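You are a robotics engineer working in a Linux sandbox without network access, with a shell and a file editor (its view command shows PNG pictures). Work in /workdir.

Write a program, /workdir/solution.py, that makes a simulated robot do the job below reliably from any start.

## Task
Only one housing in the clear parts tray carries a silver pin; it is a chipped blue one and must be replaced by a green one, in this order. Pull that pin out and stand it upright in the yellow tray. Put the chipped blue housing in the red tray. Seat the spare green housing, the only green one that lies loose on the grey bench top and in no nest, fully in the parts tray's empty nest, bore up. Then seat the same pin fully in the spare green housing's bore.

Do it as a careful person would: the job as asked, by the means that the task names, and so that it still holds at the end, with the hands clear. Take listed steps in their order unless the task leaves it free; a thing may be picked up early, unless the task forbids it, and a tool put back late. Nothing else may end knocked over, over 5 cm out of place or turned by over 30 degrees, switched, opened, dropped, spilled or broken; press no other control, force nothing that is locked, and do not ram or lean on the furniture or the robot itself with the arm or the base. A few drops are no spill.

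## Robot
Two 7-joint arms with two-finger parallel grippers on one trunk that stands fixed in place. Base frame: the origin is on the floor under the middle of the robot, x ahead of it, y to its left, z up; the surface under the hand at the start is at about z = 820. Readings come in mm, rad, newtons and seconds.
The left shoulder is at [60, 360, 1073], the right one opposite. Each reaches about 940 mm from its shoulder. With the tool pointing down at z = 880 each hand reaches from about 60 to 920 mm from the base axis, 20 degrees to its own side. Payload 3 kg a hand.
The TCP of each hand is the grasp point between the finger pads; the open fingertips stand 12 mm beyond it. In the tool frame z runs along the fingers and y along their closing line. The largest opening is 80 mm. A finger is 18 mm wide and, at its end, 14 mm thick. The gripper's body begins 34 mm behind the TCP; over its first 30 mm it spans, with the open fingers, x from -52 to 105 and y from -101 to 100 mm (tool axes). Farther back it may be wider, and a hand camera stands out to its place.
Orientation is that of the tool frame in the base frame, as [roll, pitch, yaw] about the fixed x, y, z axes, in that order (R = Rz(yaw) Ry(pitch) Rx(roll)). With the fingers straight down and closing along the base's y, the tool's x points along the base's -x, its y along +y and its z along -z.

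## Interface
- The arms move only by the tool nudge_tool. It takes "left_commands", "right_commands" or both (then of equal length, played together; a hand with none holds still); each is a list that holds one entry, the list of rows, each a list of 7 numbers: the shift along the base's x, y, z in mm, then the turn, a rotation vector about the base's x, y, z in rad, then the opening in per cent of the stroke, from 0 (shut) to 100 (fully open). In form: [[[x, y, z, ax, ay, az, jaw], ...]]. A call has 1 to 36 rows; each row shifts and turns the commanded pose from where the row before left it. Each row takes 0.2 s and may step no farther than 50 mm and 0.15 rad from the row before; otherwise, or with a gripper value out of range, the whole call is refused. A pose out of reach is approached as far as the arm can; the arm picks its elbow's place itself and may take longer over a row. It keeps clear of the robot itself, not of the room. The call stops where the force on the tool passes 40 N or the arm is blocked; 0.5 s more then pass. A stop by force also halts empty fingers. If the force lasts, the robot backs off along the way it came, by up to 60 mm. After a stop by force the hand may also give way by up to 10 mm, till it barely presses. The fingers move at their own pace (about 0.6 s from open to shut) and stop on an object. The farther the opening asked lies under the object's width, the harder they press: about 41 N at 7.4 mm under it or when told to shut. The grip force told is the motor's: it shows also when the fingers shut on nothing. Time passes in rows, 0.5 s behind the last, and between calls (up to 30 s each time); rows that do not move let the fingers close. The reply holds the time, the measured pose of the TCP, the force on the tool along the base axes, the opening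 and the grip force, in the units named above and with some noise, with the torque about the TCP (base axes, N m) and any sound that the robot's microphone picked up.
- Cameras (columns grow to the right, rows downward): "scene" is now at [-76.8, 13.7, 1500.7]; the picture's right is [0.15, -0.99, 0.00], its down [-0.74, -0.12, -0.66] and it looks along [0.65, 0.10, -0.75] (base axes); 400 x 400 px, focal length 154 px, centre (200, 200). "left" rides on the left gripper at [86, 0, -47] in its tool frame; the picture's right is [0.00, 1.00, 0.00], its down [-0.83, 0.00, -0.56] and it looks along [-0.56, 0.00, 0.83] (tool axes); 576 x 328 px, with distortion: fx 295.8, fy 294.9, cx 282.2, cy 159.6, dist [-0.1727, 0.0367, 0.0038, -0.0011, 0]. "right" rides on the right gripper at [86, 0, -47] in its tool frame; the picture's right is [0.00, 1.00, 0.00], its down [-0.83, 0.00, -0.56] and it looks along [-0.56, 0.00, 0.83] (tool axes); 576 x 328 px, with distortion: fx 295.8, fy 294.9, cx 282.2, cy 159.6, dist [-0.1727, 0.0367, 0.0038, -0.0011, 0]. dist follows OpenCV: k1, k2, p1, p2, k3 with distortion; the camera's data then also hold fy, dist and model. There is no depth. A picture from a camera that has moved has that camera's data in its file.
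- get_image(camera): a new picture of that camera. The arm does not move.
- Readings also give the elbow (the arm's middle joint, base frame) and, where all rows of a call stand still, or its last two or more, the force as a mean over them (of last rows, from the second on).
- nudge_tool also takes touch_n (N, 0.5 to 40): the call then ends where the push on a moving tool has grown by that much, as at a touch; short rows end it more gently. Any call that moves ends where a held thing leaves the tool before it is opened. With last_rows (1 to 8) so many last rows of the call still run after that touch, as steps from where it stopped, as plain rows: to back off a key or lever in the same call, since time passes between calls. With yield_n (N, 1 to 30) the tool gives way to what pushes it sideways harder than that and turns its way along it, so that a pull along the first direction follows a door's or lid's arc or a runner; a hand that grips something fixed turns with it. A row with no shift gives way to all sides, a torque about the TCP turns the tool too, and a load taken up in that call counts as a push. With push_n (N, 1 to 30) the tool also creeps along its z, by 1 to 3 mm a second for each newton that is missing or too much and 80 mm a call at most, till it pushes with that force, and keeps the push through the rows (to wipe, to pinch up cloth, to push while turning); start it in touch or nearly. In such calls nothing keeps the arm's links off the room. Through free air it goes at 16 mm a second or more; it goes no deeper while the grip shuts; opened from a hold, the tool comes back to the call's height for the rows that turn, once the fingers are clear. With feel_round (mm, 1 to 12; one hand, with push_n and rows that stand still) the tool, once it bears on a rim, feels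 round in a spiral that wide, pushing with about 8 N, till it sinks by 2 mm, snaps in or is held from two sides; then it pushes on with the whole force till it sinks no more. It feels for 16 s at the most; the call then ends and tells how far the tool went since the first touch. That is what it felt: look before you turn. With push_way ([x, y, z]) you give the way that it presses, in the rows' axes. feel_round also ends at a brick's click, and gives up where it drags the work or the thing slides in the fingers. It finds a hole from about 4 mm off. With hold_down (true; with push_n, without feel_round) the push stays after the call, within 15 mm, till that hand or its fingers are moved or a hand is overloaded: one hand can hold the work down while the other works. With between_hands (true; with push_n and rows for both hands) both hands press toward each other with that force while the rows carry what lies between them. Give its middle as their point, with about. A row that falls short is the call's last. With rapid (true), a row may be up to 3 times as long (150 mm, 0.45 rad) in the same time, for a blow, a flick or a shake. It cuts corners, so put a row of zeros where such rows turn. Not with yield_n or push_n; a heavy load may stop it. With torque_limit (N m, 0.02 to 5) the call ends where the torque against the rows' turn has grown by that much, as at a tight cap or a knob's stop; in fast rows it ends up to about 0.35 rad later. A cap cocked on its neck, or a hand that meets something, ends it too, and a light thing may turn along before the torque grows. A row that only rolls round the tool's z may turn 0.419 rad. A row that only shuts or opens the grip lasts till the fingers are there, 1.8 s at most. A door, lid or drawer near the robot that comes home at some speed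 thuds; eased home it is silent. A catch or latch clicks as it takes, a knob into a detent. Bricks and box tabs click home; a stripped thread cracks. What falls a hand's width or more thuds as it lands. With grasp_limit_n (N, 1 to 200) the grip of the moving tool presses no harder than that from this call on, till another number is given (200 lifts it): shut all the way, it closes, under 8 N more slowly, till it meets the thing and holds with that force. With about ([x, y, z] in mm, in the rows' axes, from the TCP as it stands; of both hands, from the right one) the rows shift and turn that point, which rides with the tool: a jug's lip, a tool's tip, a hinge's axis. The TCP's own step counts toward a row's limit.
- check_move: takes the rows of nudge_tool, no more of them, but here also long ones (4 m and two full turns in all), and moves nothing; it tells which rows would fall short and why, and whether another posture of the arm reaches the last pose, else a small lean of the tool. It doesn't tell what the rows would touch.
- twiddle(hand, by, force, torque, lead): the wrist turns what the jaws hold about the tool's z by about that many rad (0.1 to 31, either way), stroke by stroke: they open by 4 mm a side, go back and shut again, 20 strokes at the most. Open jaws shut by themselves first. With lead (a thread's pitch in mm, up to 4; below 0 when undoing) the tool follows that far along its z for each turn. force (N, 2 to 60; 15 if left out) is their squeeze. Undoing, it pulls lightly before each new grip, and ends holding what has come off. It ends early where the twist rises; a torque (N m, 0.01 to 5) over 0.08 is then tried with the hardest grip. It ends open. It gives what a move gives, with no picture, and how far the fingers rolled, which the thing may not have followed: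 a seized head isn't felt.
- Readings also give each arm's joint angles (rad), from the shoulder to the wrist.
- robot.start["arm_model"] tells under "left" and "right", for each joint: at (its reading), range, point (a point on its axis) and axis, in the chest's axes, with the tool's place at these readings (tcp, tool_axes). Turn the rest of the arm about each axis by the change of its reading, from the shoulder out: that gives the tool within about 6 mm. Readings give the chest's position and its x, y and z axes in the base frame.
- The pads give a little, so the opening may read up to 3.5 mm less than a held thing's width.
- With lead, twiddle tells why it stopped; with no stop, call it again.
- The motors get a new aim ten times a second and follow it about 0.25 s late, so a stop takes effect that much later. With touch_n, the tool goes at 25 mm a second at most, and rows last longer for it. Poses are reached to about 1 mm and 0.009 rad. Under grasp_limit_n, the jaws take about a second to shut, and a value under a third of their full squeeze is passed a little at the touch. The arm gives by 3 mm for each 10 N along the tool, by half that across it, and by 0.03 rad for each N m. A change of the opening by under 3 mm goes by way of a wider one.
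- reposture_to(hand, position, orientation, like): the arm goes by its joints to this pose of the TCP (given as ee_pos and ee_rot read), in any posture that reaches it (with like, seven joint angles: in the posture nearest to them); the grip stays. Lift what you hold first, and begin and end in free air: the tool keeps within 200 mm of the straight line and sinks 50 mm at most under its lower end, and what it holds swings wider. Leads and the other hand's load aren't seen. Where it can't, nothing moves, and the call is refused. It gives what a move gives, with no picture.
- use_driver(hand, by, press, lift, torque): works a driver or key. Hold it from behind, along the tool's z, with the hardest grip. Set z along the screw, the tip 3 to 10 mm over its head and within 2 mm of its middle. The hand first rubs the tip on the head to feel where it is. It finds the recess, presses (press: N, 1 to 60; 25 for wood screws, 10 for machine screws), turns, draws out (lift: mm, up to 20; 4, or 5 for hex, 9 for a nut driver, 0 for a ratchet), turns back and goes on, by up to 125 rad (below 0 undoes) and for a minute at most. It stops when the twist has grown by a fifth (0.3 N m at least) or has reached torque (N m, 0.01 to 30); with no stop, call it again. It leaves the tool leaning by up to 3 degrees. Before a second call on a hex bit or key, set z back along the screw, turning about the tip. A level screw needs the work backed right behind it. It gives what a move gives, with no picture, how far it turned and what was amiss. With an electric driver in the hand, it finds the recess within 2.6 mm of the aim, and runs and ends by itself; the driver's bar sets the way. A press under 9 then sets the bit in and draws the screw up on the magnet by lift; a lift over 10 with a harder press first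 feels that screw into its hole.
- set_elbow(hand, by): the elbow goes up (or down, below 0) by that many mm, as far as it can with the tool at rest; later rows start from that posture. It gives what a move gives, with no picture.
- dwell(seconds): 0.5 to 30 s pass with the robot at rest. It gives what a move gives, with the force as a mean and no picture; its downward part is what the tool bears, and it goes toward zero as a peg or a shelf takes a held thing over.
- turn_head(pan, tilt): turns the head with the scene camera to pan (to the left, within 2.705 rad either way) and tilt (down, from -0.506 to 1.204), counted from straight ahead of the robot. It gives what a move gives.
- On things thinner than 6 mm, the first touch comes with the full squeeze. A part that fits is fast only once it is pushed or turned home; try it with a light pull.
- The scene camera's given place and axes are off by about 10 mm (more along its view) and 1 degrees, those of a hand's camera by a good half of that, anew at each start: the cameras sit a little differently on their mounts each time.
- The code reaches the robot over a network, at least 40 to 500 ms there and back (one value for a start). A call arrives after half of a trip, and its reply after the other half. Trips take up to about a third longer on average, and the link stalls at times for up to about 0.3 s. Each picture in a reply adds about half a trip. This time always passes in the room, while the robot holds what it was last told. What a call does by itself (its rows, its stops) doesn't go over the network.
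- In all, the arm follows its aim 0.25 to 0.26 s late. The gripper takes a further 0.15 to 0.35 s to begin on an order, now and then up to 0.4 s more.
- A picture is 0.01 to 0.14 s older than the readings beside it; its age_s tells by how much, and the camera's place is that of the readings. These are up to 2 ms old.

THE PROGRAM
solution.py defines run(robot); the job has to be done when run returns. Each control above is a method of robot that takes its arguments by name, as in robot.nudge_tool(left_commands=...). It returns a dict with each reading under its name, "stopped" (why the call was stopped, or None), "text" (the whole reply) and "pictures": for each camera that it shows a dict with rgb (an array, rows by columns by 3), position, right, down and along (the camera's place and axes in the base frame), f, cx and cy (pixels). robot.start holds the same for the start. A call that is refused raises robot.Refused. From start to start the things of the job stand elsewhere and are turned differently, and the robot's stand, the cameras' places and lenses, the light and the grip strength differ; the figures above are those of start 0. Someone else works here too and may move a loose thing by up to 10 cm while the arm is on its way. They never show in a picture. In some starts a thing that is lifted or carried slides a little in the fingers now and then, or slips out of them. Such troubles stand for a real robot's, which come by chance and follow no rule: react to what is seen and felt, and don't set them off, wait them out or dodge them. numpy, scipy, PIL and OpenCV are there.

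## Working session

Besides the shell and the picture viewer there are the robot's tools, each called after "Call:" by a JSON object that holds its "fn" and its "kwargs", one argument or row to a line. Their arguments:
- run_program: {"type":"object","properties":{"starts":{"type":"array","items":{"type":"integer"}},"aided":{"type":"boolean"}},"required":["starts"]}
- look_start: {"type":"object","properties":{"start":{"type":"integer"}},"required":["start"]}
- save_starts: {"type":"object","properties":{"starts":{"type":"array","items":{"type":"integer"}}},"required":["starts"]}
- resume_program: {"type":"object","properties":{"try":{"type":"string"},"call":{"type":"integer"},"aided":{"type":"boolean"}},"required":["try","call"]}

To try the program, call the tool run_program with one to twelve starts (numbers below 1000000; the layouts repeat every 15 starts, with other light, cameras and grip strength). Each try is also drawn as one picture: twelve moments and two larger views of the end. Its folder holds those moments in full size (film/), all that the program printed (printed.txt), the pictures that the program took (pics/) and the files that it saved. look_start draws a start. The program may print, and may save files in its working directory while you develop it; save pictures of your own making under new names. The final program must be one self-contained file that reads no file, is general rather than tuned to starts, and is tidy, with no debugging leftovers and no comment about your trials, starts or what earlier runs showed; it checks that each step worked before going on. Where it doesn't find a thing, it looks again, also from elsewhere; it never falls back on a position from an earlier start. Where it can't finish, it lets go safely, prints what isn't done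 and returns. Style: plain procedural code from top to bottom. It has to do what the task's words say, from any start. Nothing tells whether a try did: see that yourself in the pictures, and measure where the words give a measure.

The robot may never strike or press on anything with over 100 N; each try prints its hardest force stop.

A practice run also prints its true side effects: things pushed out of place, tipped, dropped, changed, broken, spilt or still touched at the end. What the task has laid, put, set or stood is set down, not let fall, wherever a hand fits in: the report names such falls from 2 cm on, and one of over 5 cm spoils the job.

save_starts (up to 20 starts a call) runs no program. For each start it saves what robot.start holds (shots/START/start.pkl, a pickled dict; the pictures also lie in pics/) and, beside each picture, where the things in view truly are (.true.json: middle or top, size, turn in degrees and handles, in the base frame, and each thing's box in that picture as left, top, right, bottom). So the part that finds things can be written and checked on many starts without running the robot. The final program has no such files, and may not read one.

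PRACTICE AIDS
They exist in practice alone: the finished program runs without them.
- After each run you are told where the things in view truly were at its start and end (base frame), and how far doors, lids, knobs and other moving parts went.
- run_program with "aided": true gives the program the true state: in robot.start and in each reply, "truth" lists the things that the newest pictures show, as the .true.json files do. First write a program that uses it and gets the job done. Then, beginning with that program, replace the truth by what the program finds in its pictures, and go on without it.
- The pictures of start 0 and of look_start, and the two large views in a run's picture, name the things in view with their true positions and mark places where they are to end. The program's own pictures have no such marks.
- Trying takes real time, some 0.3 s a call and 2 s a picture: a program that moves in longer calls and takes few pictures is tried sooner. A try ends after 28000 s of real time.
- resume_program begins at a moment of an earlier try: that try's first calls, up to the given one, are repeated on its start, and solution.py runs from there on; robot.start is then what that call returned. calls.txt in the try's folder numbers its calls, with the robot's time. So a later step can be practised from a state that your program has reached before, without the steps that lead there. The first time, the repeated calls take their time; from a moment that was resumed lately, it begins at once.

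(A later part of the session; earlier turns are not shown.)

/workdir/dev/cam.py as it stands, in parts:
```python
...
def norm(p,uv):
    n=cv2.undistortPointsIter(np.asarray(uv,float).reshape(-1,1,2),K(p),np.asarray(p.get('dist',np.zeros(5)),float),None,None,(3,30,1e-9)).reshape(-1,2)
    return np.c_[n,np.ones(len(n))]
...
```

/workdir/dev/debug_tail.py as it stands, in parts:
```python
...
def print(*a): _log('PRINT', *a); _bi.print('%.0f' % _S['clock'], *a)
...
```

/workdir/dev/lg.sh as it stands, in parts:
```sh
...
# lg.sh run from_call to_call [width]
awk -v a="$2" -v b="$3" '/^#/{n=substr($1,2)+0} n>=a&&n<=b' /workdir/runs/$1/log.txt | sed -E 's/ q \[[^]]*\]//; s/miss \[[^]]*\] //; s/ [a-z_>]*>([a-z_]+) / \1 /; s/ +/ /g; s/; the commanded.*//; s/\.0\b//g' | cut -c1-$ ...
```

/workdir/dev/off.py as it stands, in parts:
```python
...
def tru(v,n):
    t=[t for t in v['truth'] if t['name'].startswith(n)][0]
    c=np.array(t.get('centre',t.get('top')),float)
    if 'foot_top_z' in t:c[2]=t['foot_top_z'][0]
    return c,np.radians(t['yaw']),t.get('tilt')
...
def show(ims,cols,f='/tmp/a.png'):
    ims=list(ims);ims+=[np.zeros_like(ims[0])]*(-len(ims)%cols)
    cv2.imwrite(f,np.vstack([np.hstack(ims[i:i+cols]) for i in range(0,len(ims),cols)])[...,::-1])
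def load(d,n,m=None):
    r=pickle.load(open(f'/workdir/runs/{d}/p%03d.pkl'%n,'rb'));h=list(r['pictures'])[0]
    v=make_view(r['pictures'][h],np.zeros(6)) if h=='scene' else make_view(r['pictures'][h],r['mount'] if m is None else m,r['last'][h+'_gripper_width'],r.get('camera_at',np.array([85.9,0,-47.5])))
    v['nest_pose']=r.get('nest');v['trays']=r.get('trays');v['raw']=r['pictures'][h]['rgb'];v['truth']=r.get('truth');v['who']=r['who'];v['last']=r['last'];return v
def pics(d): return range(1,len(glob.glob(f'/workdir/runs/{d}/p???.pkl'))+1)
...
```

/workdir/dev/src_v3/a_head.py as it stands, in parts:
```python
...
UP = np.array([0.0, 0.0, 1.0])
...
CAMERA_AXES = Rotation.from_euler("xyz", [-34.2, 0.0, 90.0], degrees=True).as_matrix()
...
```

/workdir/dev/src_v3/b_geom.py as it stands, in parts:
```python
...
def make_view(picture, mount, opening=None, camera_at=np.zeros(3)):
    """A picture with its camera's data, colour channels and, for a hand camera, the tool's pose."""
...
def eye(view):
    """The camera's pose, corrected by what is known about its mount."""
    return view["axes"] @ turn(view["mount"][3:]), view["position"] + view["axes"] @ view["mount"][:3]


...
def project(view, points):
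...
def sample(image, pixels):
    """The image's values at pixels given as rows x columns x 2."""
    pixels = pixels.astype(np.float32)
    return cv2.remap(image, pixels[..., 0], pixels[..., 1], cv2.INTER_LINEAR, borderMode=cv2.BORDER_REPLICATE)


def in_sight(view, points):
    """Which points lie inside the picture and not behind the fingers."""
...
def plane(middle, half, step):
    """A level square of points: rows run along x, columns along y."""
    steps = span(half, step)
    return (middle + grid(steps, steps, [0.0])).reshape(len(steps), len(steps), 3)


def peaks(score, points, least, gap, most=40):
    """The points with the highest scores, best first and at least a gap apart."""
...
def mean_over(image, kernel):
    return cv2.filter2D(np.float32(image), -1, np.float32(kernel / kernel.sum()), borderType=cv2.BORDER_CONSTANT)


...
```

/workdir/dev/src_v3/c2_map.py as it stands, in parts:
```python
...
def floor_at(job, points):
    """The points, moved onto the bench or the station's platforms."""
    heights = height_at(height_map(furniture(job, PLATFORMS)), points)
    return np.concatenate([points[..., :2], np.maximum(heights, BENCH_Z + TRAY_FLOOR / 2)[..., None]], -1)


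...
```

View /workdir/runs/020_start102/film.png

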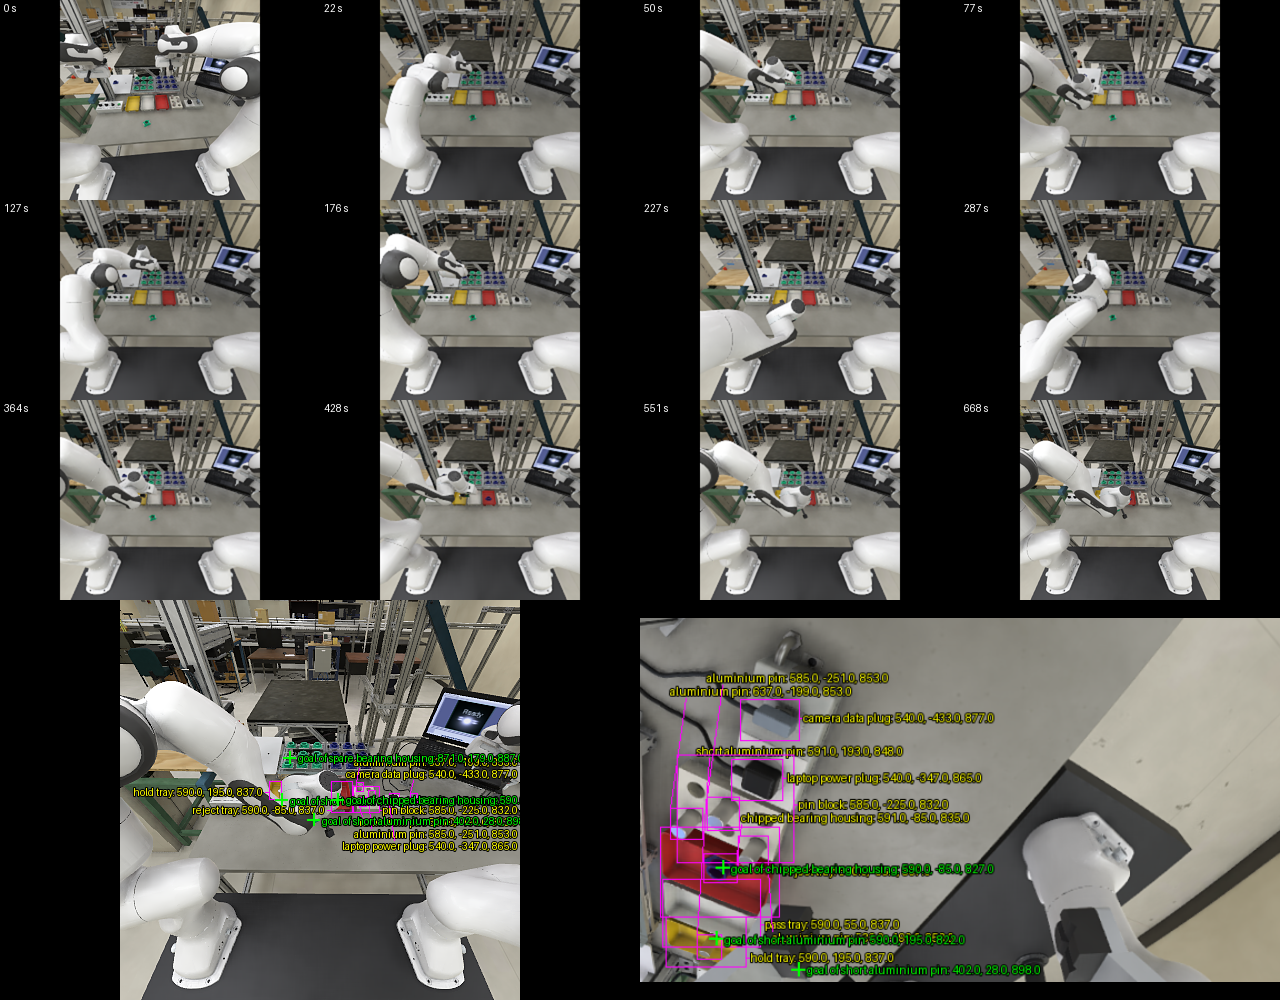

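```bash
cd /workdir/runs/020_start102; ls pics | head -5; cat pics/$(ls pics | grep json | sed -n 10p); echo; sed -n '215,260p' calls.txt | tr '\n' ';'; cd /workdir/dev; cat > fin.py <<'E'
from off import *
import json
def fpics(d): return sorted(glob.glob(f'/workdir/runs/{d}/pics/*.png'))
def fload(f,m=np.zeros(6),opening=80.):
    j=json.load(open(f[:-4]+'.json')); j['rgb']=cv2.imread(f)[...,::-1].copy()
    v=make_view(j,m,None if 'scene' in f else opening,np.array([85.9,0,-47.5])); v['raw']=j['rgb']; return v
if __name__=='__main__':
    for f in fpics(sys.argv[1])[int(sys.argv[2]):int(sys.argv[3])]:
        j=json.load(open(f[:-4]+'.json'))
        ax=np.column_stack([j['right'],j['down'],j['along']]);t=ax@CAMERA_AXES.T;p=np.array(j['position'])-t@[85.9,0,-47.5]
        print(f.split('/')[-1],p.round(),'h%.0f l%.0f'%(np.degrees(np.arctan2(t[0,1],-t[1,1])),np.degrees(np.arctan2(t[2,0],-t[2,2]))))
E
python3 fin.py 020_start102 0 85
```

```text
000_left.json
000_left.png
000_right.json
000_right.png
000_scene.json
{"position": [683.9, 224.0, 1106.2], "right": [-0.3012, -0.9536, -0.0021], "down": [-0.9494, 0.2996, 0.0936], "along": [-0.0886, 0.0302, -0.9956], "f": 295.8, "cx": 282.2, "cy": 159.6, "fy": 294.9, "dist": [-0.1727, 0.0367, 0.0038, -0.0011, 0], "model": "radial", "age_s": 0.033}
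215 494.8 s nudge_tool;216 494.9 s get_image;217 495.9 s nudge_tool;218 499.7 s nudge_tool;219 500.8 s nudge_tool;220 502.6 s nudge_tool;221 506.0 s nudge_tool;222 506.1 s get_image;223 508.6 s nudge_tool;224 508.6 s get_image;225 522.5 s check_move;226 527.8 s nudge_tool;227 528.6 s nudge_tool;228 531.4 s nudge_tool;229 532.8 s nudge_tool;230 534.2 s nudge_tool;231 542.0 s nudge_tool;232 544.2 s nudge_tool;233 544.3 s get_image;234 545.8 s nudge_tool;235 545.9 s get_image;236 546.8 s nudge_tool;237 547.8 s nudge_tool;238 549.2 s nudge_tool;239 549.3 s get_image;240 550.9 s nudge_tool;241 551.0 s get_image;242 551.9 s nudge_tool;243 552.8 s nudge_tool;244 554.3 s nudge_tool;245 554.3 s get_image;246 555.9 s nudge_tool;247 555.9 s get_image;248 556.8 s nudge_tool;249 557.8 s nudge_tool;250 559.2 s nudge_tool;251 559.3 s get_image;252 560.8 s nudge_tool;253 560.9 s get_image;254 561.8 s nudge_tool;255 562.8 s nudge_tool;256 564.2 s nudge_tool;257 564.3 s get_image;258 565.8 s nudge_tool;259 565.9 s get_image;260 566.8 s nudge_tool;000_left.png [ 545.  386. 1134.] h-180 l-0
000_right.png [ 621. -131. 1163.] h-180 l-0
000_scene.png [ -38.  -11. 1417.] h-5 l81
005_scene.png [ -44.    0. 1411.] h0 l78
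008_left.png [ 826.  193. 1070.] h-12 l29
010_left.png [827. 191. 995.] h-12 l29
013_left.png [871. 181. 964.] h-12 l29
016_left.png [871. 180. 968.] h-12 l29
019_left.png [871. 179. 934.] h-13 l29
030_left.png [ 634.  240. 1023.] h-18 l29
033_left.png [ 601.  127. 1021.] h-18 l29
036_left.png [ 699.  239. 1007.] h-15 l29
038_left.png [ 674.  150. 1005.] h-15 l29
041_left.png [ 666.  199. 1006.] h31 l29
043_left.png [ 713.  120. 1005.] h31 l29
046_left.png [529. 233. 948.] h-6 l29
048_left.png [515. 143. 948.] h-6 l29
051_left.png [ 571.  230. 1022.] h-21 l29
053_left.png [ 527.  119. 1022.] h-21 l29
056_left.png [329.  94. 947.] h24 l29
058_left.png [367.  11. 949.] h23 l29
061_left.png [ 778.  188. 1090.] h-18 l29
063_left.png [ 740.   78. 1091.] h-18 l29
066_left.png [ 843.  101. 1014.] h-21 l29
068_left.png [ 811.   12. 1017.] h-21 l29
071_left.png [ 752.  101. 1017.] h-24 l29
073_left.png [ 714.   18. 1015.] h-24 l29
076_left.png [ 593.   14. 1022.] h-38 l29
078_left.png [ 523.  -80. 1024.] h-38 l29
081_left.png [ 729.  139. 1016.] h-21 l29
083_left.png [ 699.   54. 1015.] h-22 l29
086_left.png [ 727.  207. 1015.] h-17 l29
088_left.png [ 704.  118. 1015.] h-17 l29
091_left.png [ 694.  167. 1018.] h29 l29
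093_left.png [ 741.   86. 1017.] h29 l29
096_left.png [ 736.   78. 1014.] h-26 l29
098_left.png [ 693.   -7. 1017.] h-26 l29
101_left.png [ 298.  168. 1020.] h48 l29
103_left.png [ 386.   85. 1024.] h48 l29
106_left.png [300.  93. 948.] h36 l29
108_left.png [355.  15. 947.] h36 l29
110_left.png [ 314.  359. 1023.] h88 l29
113_left.png [ 427.  350. 1021.] h88 l29
115_left.png [ 380.   -3. 1023.] h-44 l29
118_left.png [ 296.  -93. 1021.] h-44 l29
131_left.png [415. -78. 907.] h29 l0
134_left.png [417. -81. 916.] h29 l75
140_left.png [424. -17. 947.] h-51 l29
142_left.png [352. -74. 949.] h-51 l29
146_left.png [418. -78. 900.] h-51 l29
149_left.png [421. -80. 867.] h-50 l29
155_left.png [560. 231. 973.] h-50 l29
159_left.png [590. 195. 881.] h-50 l29
161_left.png [591. 195. 864.] h-50 l29
164_left.png [588. 196. 873.] h-50 l32
166_left.png [588. 195. 865.] h-50 l32
169_left.png [589. 196. 906.] h-50 l32
171_left.png [561. 229. 932.] h-50 l29
177_left.png [870. 180. 949.] h-12 l29
180_left.png [872. 180. 919.] h-13 l29
186_left.png [570. -50. 975.] h-50 l29
190_left.png [591. -85. 862.] h-50 l29
192_left.png [590. -86. 856.] h-50 l29
195_left.png [589. -84. 897.] h-50 l29
197_left.png [562. -51. 936.] h-50 l29
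199_left.png [ 310.  100. 1020.] h25 l29
201_left.png [ 364.   -8. 1025.] h25 l29
204_left.png [307.  84. 944.] h27 l29
206_left.png [349.   1. 949.] h27 l29
209_left.png [370.  64. 882.] h11 l29
212_left.png [368.  62. 849.] h11 l29
236_left.png [ 508.  164. 1022.] h-19 l29
238_left.png [ 470.   52. 1022.] h-19 l29
241_left.png [581. 133. 948.] h-28 l29
243_left.png [536.  51. 947.] h-28 l29
253_left.png [400.  24. 906.] h36 l0
255_left.png [402.  24. 898.] h36 l61
261_left.png [357.  71. 946.] h-1 l29
263_left.png [355. -23. 949.] h-1 l29
273_left.png [402.  24. 905.] h-146 l-0
275_left.png [401.  26. 899.] h-145 l-18
279_left.png [401.  25. 905.] h-145 l-0
282_left.png [401.  26. 900.] h-146 l-19
286_left.png [401.  25. 906.] h-146 l-0
288_left.png [401.  28. 900.] h-146 l-19
```

```bash
cd /workdir/dev; cat > t_chg.py <<'E'
from off import *
def change(before, after, points):
    old,new=[np.log(sample(v['rgb'],project(v,points))+25) for v in (before,after)]
    new=new-cv2.resize(cv2.medianBlur(np.uint8(np.clip((new-old)*100+128,0,255)),45),new.shape[1::-1]).astype(np.float32)/100+1.28
    k=np.ones((3,3))
    d=np.maximum.reduce([new-cv2.dilate(old,k),cv2.erode(old,k)-new,old-cv2.dilate(new,k),cv2.erode(new,k)-old,0*new]).max(2)
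    return d, in_sight(before,points)&in_sight(after,points),old,new
d='019_start43'
ims=[]
for a,b in [(15,135),(16,136),(17,153),(18,168),(19,125),(20,192),(23,137),(31,151)]:
    A,B=load(d,a),load(d,b); job={'nest':A['nest_pose']}
    ax,p=eye(A); mid=p+ax[:,2]*(830-p[2])/ax[2,2]
    pts=floor_at(job,plane(mid,300,2.0))+UP*12
    t=time.time();D,seen,old,new=change(A,B,pts)
    S=mean_over(np.minimum(D,0.15)*seen,cv2.getStructuringElement(cv2.MORPH_ELLIPSE,(15,15)))
    pk=peaks(S,np.dstack([pts,S]),0.003,45,4)
    print(a,b,A['tool'][1].round(),(B['tool'][1]-A['tool'][1]).round(1),'%.2fs'%(time.time()-t),['%d,%d %.3f'%(q[0],q[1],q[3]) for q in pk],tru(A,'short')[0] if any(t['name'].startswith('short') for t in A['truth']) else '',tru(B,'short')[0] if any(t['name'].startswith('short') for t in B['truth']) else '')
    f=lambda x:np.uint8(np.clip((np.exp(x)-25)*seen[...,None],0,255))[::-1,::-1]
    ims+=[f(new),np.uint8(np.clip(D*seen*1200,0,255))[::-1,::-1,None].repeat(3,2)]
show(ims,4)
E
python3 t_chg.py
```

```text
15 135 [ 573.  180. 1023.] [ 1.1  0.5 -0.5] 0.14s ['619,141 0.150', '589,-108 0.145', '659,163 0.118', '423,127 0.084'] [632. 153. 820.] [408.  94. 819.]
16 136 [ 526.   72. 1021.] [-1.9  0.   2.2] 0.13s ['575,-137 0.150', '617,138 0.150', '603,-101 0.146', '423,82 0.145'] [632. 153. 820.] [408.  94. 819.]
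17 153 [ 781.  138. 1093.] [-1.3  0.1 -2.6] 0.13s ['574,-145 0.150', '598,-105 0.150', '614,138 0.150', '654,160 0.150'] [632. 153. 820.] [408.  94. 819.]
18 168 [ 736.   30. 1090.] [-0.2 -2.9  1.8] 0.15s ['619,140 0.150', '855,110 0.148', '621,-131 0.143', '663,150 0.129'] [632. 153. 820.] [408.  94. 819.]
19 125 [ 300.  123. 1019.] [-1.1 -0.3  2. ] 0.13s ['282,39 0.150', '388,95 0.146', '316,69 0.118', '212,221 0.079'] [632. 153. 820.] [408.  94. 819.]
20 192 [ 377.   34. 1023.] [ 0.1 -1.5 -3. ] 0.12s ['282,40 0.150', '562,-105 0.150', '580,-149 0.150', '418,90 0.143'] [632. 153. 820.] [408.  94. 819.]
23 137 [ 593.  -38. 1021.] [ 2.4  0.4 -1.3] 0.13s ['577,-148 0.150', '595,-106 0.144', '661,147 0.112', '623,-142 0.072'] [632. 153. 820.] [408.  94. 819.]
31 151 [ 306.  318. 1023.] [-1.2 -2.3 -1.6] 0.13s ['591,175 0.119', '591,129 0.069', '409,137 0.062', '211,265 0.057'] [632. 153. 820.] [408.  94. 819.]
```

View /tmp/a.png

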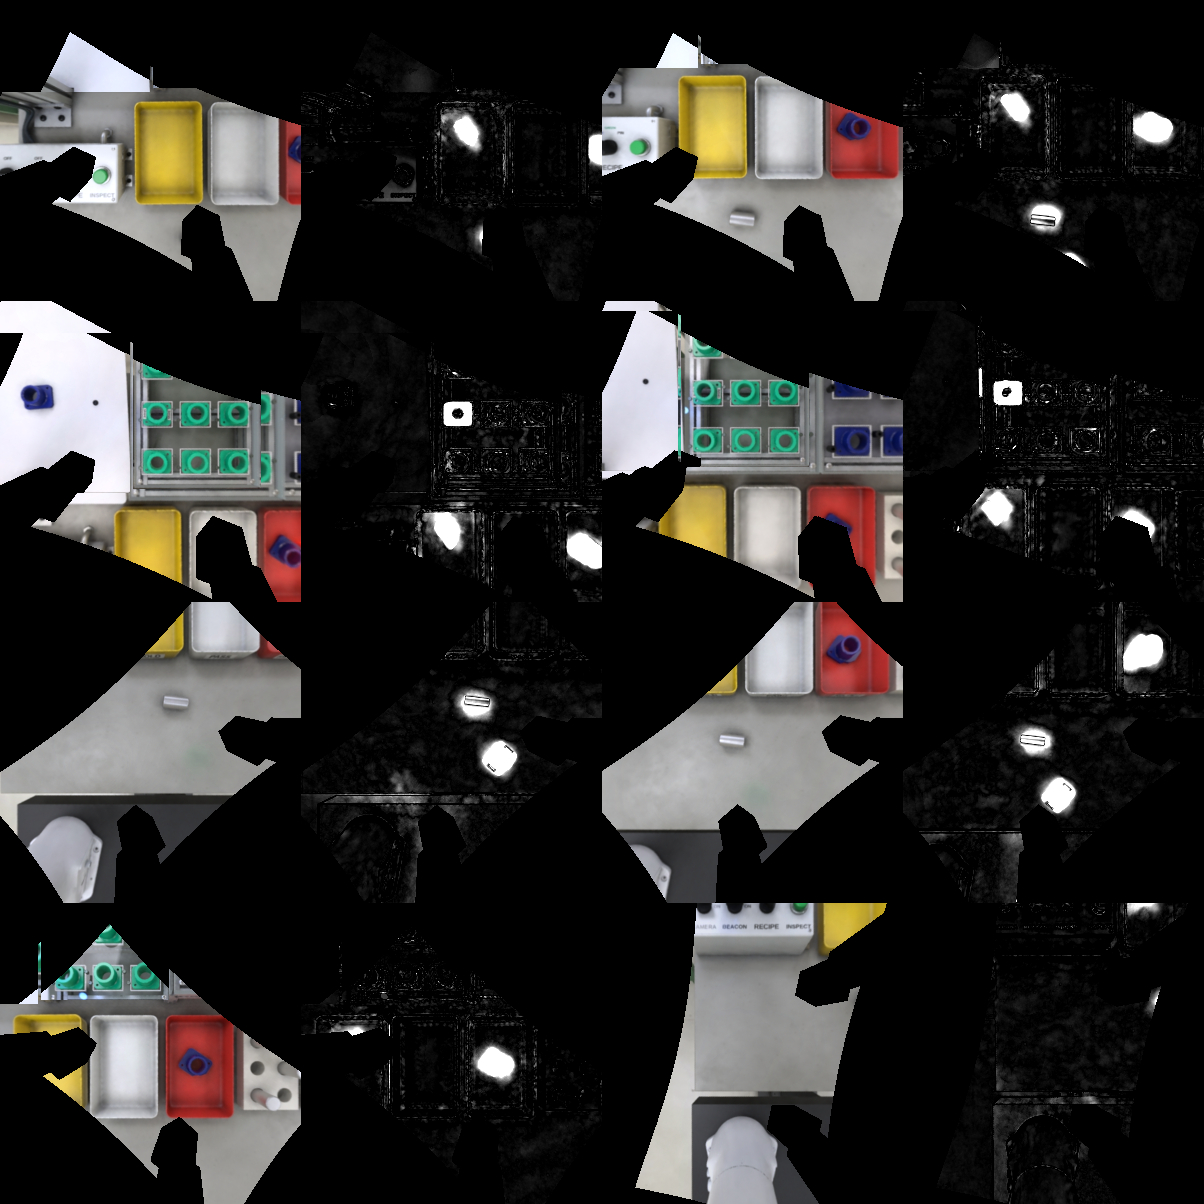

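```bash
cd /workdir/dev; cat > t_chg2.py <<'E'
from off import *
def differs(before, after, points):
    seen=in_sight(before,points)&in_sight(after,points)
    old,new=[np.log(sample(v['rgb'],project(v,points))+25) for v in (before,after)]
    new-=np.median((new-old)[seen],0)
    k=np.ones((3,3))
    d=np.maximum(np.maximum(new-cv2.dilate(old,k),cv2.erode(old,k)-new),np.maximum(old-cv2.dilate(new,k),cv2.erode(new,k)-old)).max(2)
    return d,seen
for d in ['019_start44','019_start46','019_start47','019_start48','019_start45']:
    V={}
    for n in list(pics(d))[:150]:
        r=pickle.load(open(f'/workdir/runs/{d}/p%03d.pkl'%n,'rb'));h=list(r['pictures'])[0]
        if h!='scene' and r['who'].endswith('locate>look_down_on'): V[n]=np.r_[r['pictures'][h]['position'],100*np.array(r['pictures'][h]['right'])]
    done=set();c=0
    for a in V:
        for b in V:
            if b>a and a not in done and np.linalg.norm(V[a]-V[b])<8 and c<6:
                done|={a,b};c+=1
                A,B=load(d,a),load(d,b); job={'nest':A['nest_pose']}
                ax,p=eye(A); mid=p+ax[:,2]*(830-p[2])/ax[2,2]
                pts=floor_at(job,plane(mid,380,2.0))+UP*12
                D,seen=differs(A,B,pts); seen&=pts[...,0]>190
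                o=[]
                for th in (0.08,0.15):
                    S=mean_over((D>th)*seen,cv2.getStructuringElement(cv2.MORPH_ELLIPSE,(23,23)))
                    o.append(['%d,%d %.2f'%(q[0],q[1],q[3]) for q in peaks(S,np.dstack([pts,S]),0.01,50,2)])
                print(d[-2:],a,b,A['tool'][1].round(),*o)
E
python3 t_chg2.py; grep -E "^#[0-9]+ [0-9]" ../runs/019_start48/log.txt | awk '{print}' | grep -E "set_on_bench" | sed -E 's/ +/ /g; s/F \[[^]]*\]//; s/ [a-z_>]*>([a-z_]+) / \1 /' | awk 'NR%6==0' | cut -c1-170 | head -20
```

```text
44 7 124 [ 793.  140. 1090.] ['583,-198 1.00', '607,-60 1.00'] ['585,-196 1.00', '869,77 0.77']
44 56 86 [ 810.  140. 1090.] ['727,5 0.05', '775,77 0.03'] ['773,75 0.01']
44 57 87 [ 766.   29. 1091.] ['859,-72 0.05', '855,3 0.04'] ['931,87 0.02', '833,-10 0.02']
44 64 96 [ 786.   90. 1090.] ['780,69 0.04', '952,79 0.04'] ['934,79 0.02', '774,75 0.02']
44 65 97 [ 737.  -17. 1091.] ['778,64 0.06', '832,70 0.05'] ['810,70 0.02', '772,-11 0.01']
44 68 106 [ 581.  132. 1022.] ['533,166 0.04', '583,164 0.02'] []
46 17 59 [ 785.   94. 1090.] ['793,-74 0.13', '785,-124 0.13'] ['757,-78 0.06', '807,-80 0.05']
46 18 60 [ 737.  -16. 1090.] ['789,-80 0.14', '781,69 0.09'] ['789,-80 0.05', '739,-76 0.03']
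46 23 63 [ 582.  134. 1022.] ['529,167 0.04', '671,377 0.03'] ['523,159 0.01']
46 24 64 [ 523.   31. 1024.] ['577,173 0.03', '701,93 0.03'] []
46 25 65 [ 601.  -86. 1019.] ['759,-75 0.08', '649,30 0.08'] ['761,-65 0.04', '619,30 0.04']
46 26 66 [ 519. -172. 1022.] ['747,-136 0.04', '583,-106 0.03'] []
47 7 35 [ 768.  190. 1091.] ['580,108 0.64', '530,102 0.14'] []
47 8 36 [ 728.   77. 1091.] ['558,113 0.93', '606,97 0.26'] ['862,89 0.01']
47 11 39 [ 782.  140. 1088.] ['594,110 0.80', '544,106 0.16'] []
47 12 40 [ 738.   30. 1091.] ['580,106 0.49', '762,24 0.05'] ['762,20 0.03', '746,-345 0.02']
47 17 45 [ 576.  181. 1022.] ['524,220 0.26', '576,212 0.11'] ['528,216 0.14', '578,208 0.03']
47 18 46 [ 524.   74. 1022.] ['391,89 0.03'] []
#153 318.3 set_jaw r 2 [ 325.8 -158.2 856.7] miss [-0.2 -0.9 -0.1] h136.2 l-25.6  w 68.8 q [-0.4 -0.3 1.2 2.9 -0.5 0.4 2.1] 
#171 363.5 set_on_bench r 8 [ 323.9 -161.2 901.7] miss [-1. -0.1 1.3] h-42.4 l52.2  w 47.0 q [ 0.1 -0.2 1. 2.8 -0.9 0.9 -0.6] 
#179 377.5 look_down_on r 9 [ 260.9 -166. 947.5] miss [ 0.3 -1.8 0.4] h-43.5 l28.8  w 80.1 q [ 0.6 -0.7 0.5 3. -0.2 0.8 -1.2] 
#198 408.6 set_on_bench r 6 [ 325.7 -162.6 919. ] miss [-0.8 -0.7 -0.7] h-43.0 l57.8  w 69.1 q [ 0.3 -0.2 0.8 2.8 -1. 1.1 -0.6] 
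#217 444.1 set_on_bench r 19 [ 325.1 -161.7 852.8] miss [-0. -0.3 15.8] h-43.4 l57.6  w 47.0 q [ 0.5 0.1 0.6 2.7 -1.2 1.2 -0.3] 16 (right hand): TOUCH; the commanded pose
#237 479.0 set_on_bench r 9 [ 326.1 -158.7 898.7] miss [1.1 2.2 0.1] h-43.5 l57.8  w 47.3 q [ 0.6 -0.1 0.5 2.8 -1.1 1.1 -0.5] 
#245 492.7 look_down_on r 8 [ 260.8 -164. 945.7] miss [ 0.1 0.2 -1.6] h-43.4 l28.9  w 80.0 q [ 0.8 -0.6 0.3 3. -0.5 0.9 -1.1] 
#263 525.9 set_on_bench r 6 [ 324.7 -161.8 918.9] miss [-0.1 -0.4 0.1] h-42.8 l53.2  w 69.4 q [ 0.7 -0.2 0.3 2.8 -1. 1.1 -0.6] 
#281 560.4 set_on_bench r 19 [ 325.4 -160.4 850. ] miss [ 0.5 1.1 15.5] h-42.9 l57.8  w 47.3 q [ 0.8 0.1 0.2 2.7 -1.2 1.1 -0.3] 15 (right hand): TOUCH; the commanded pose
#299 599.2 set_on_bench r 9 [ 325.7 -160.2 896.8] miss [-0.3 0.8 0. ] h-43.9 l61.1  w 56.8 q [ 0. -0. 1.1 2.8 -1.1 1.2 -0.4] 
#307 613.0 look_down_on r 9 [ 260.5 -165.7 946.5] miss [ 0. -1.4 -0.8] h-43.4 l29.0  w 79.2 q [ 0.6 -0.7 0.5 3. -0.2 0.8 -1.2] 
#325 652.1 set_on_bench r 6 [ 326.2 -161.2 921.4] miss [ 1.2 -0.8 -0.2] h-43.3 l60.1  w 79.2 q [ 0.3 -0.2 0.8 2.8 -1. 1.1 -0.5] 
#341 686.1 set_on_bench r 19 [ 325.1 -160.3 851.1] miss [ 0.1 0.8 20.2] h-43.1 l58.8  w 39.9 q [ 0.5 0.2 0.6 2.7 -1.2 1.2 -0.3] 14 (right hand): TOUCH; the commanded pose
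#460 1001.7 set_on_bench r 18 [ 326.4 -160.8 906.3] miss [0.1 0.7 1.3] h33.1 l-0.3  w 47.3 q [ 2.9 0.6 -2. 2.9 0.8 0.8 -3.6] 
#468 1013.6 look_down_on r 22 [ 326.8 -156.4 857.1] miss [ 2. -60.5 -89.9] h46.3 l-1.1  w 79.6 q [ 2.9 0.2 -2.1 2.9 0.5 0.4 -3.6] 
```

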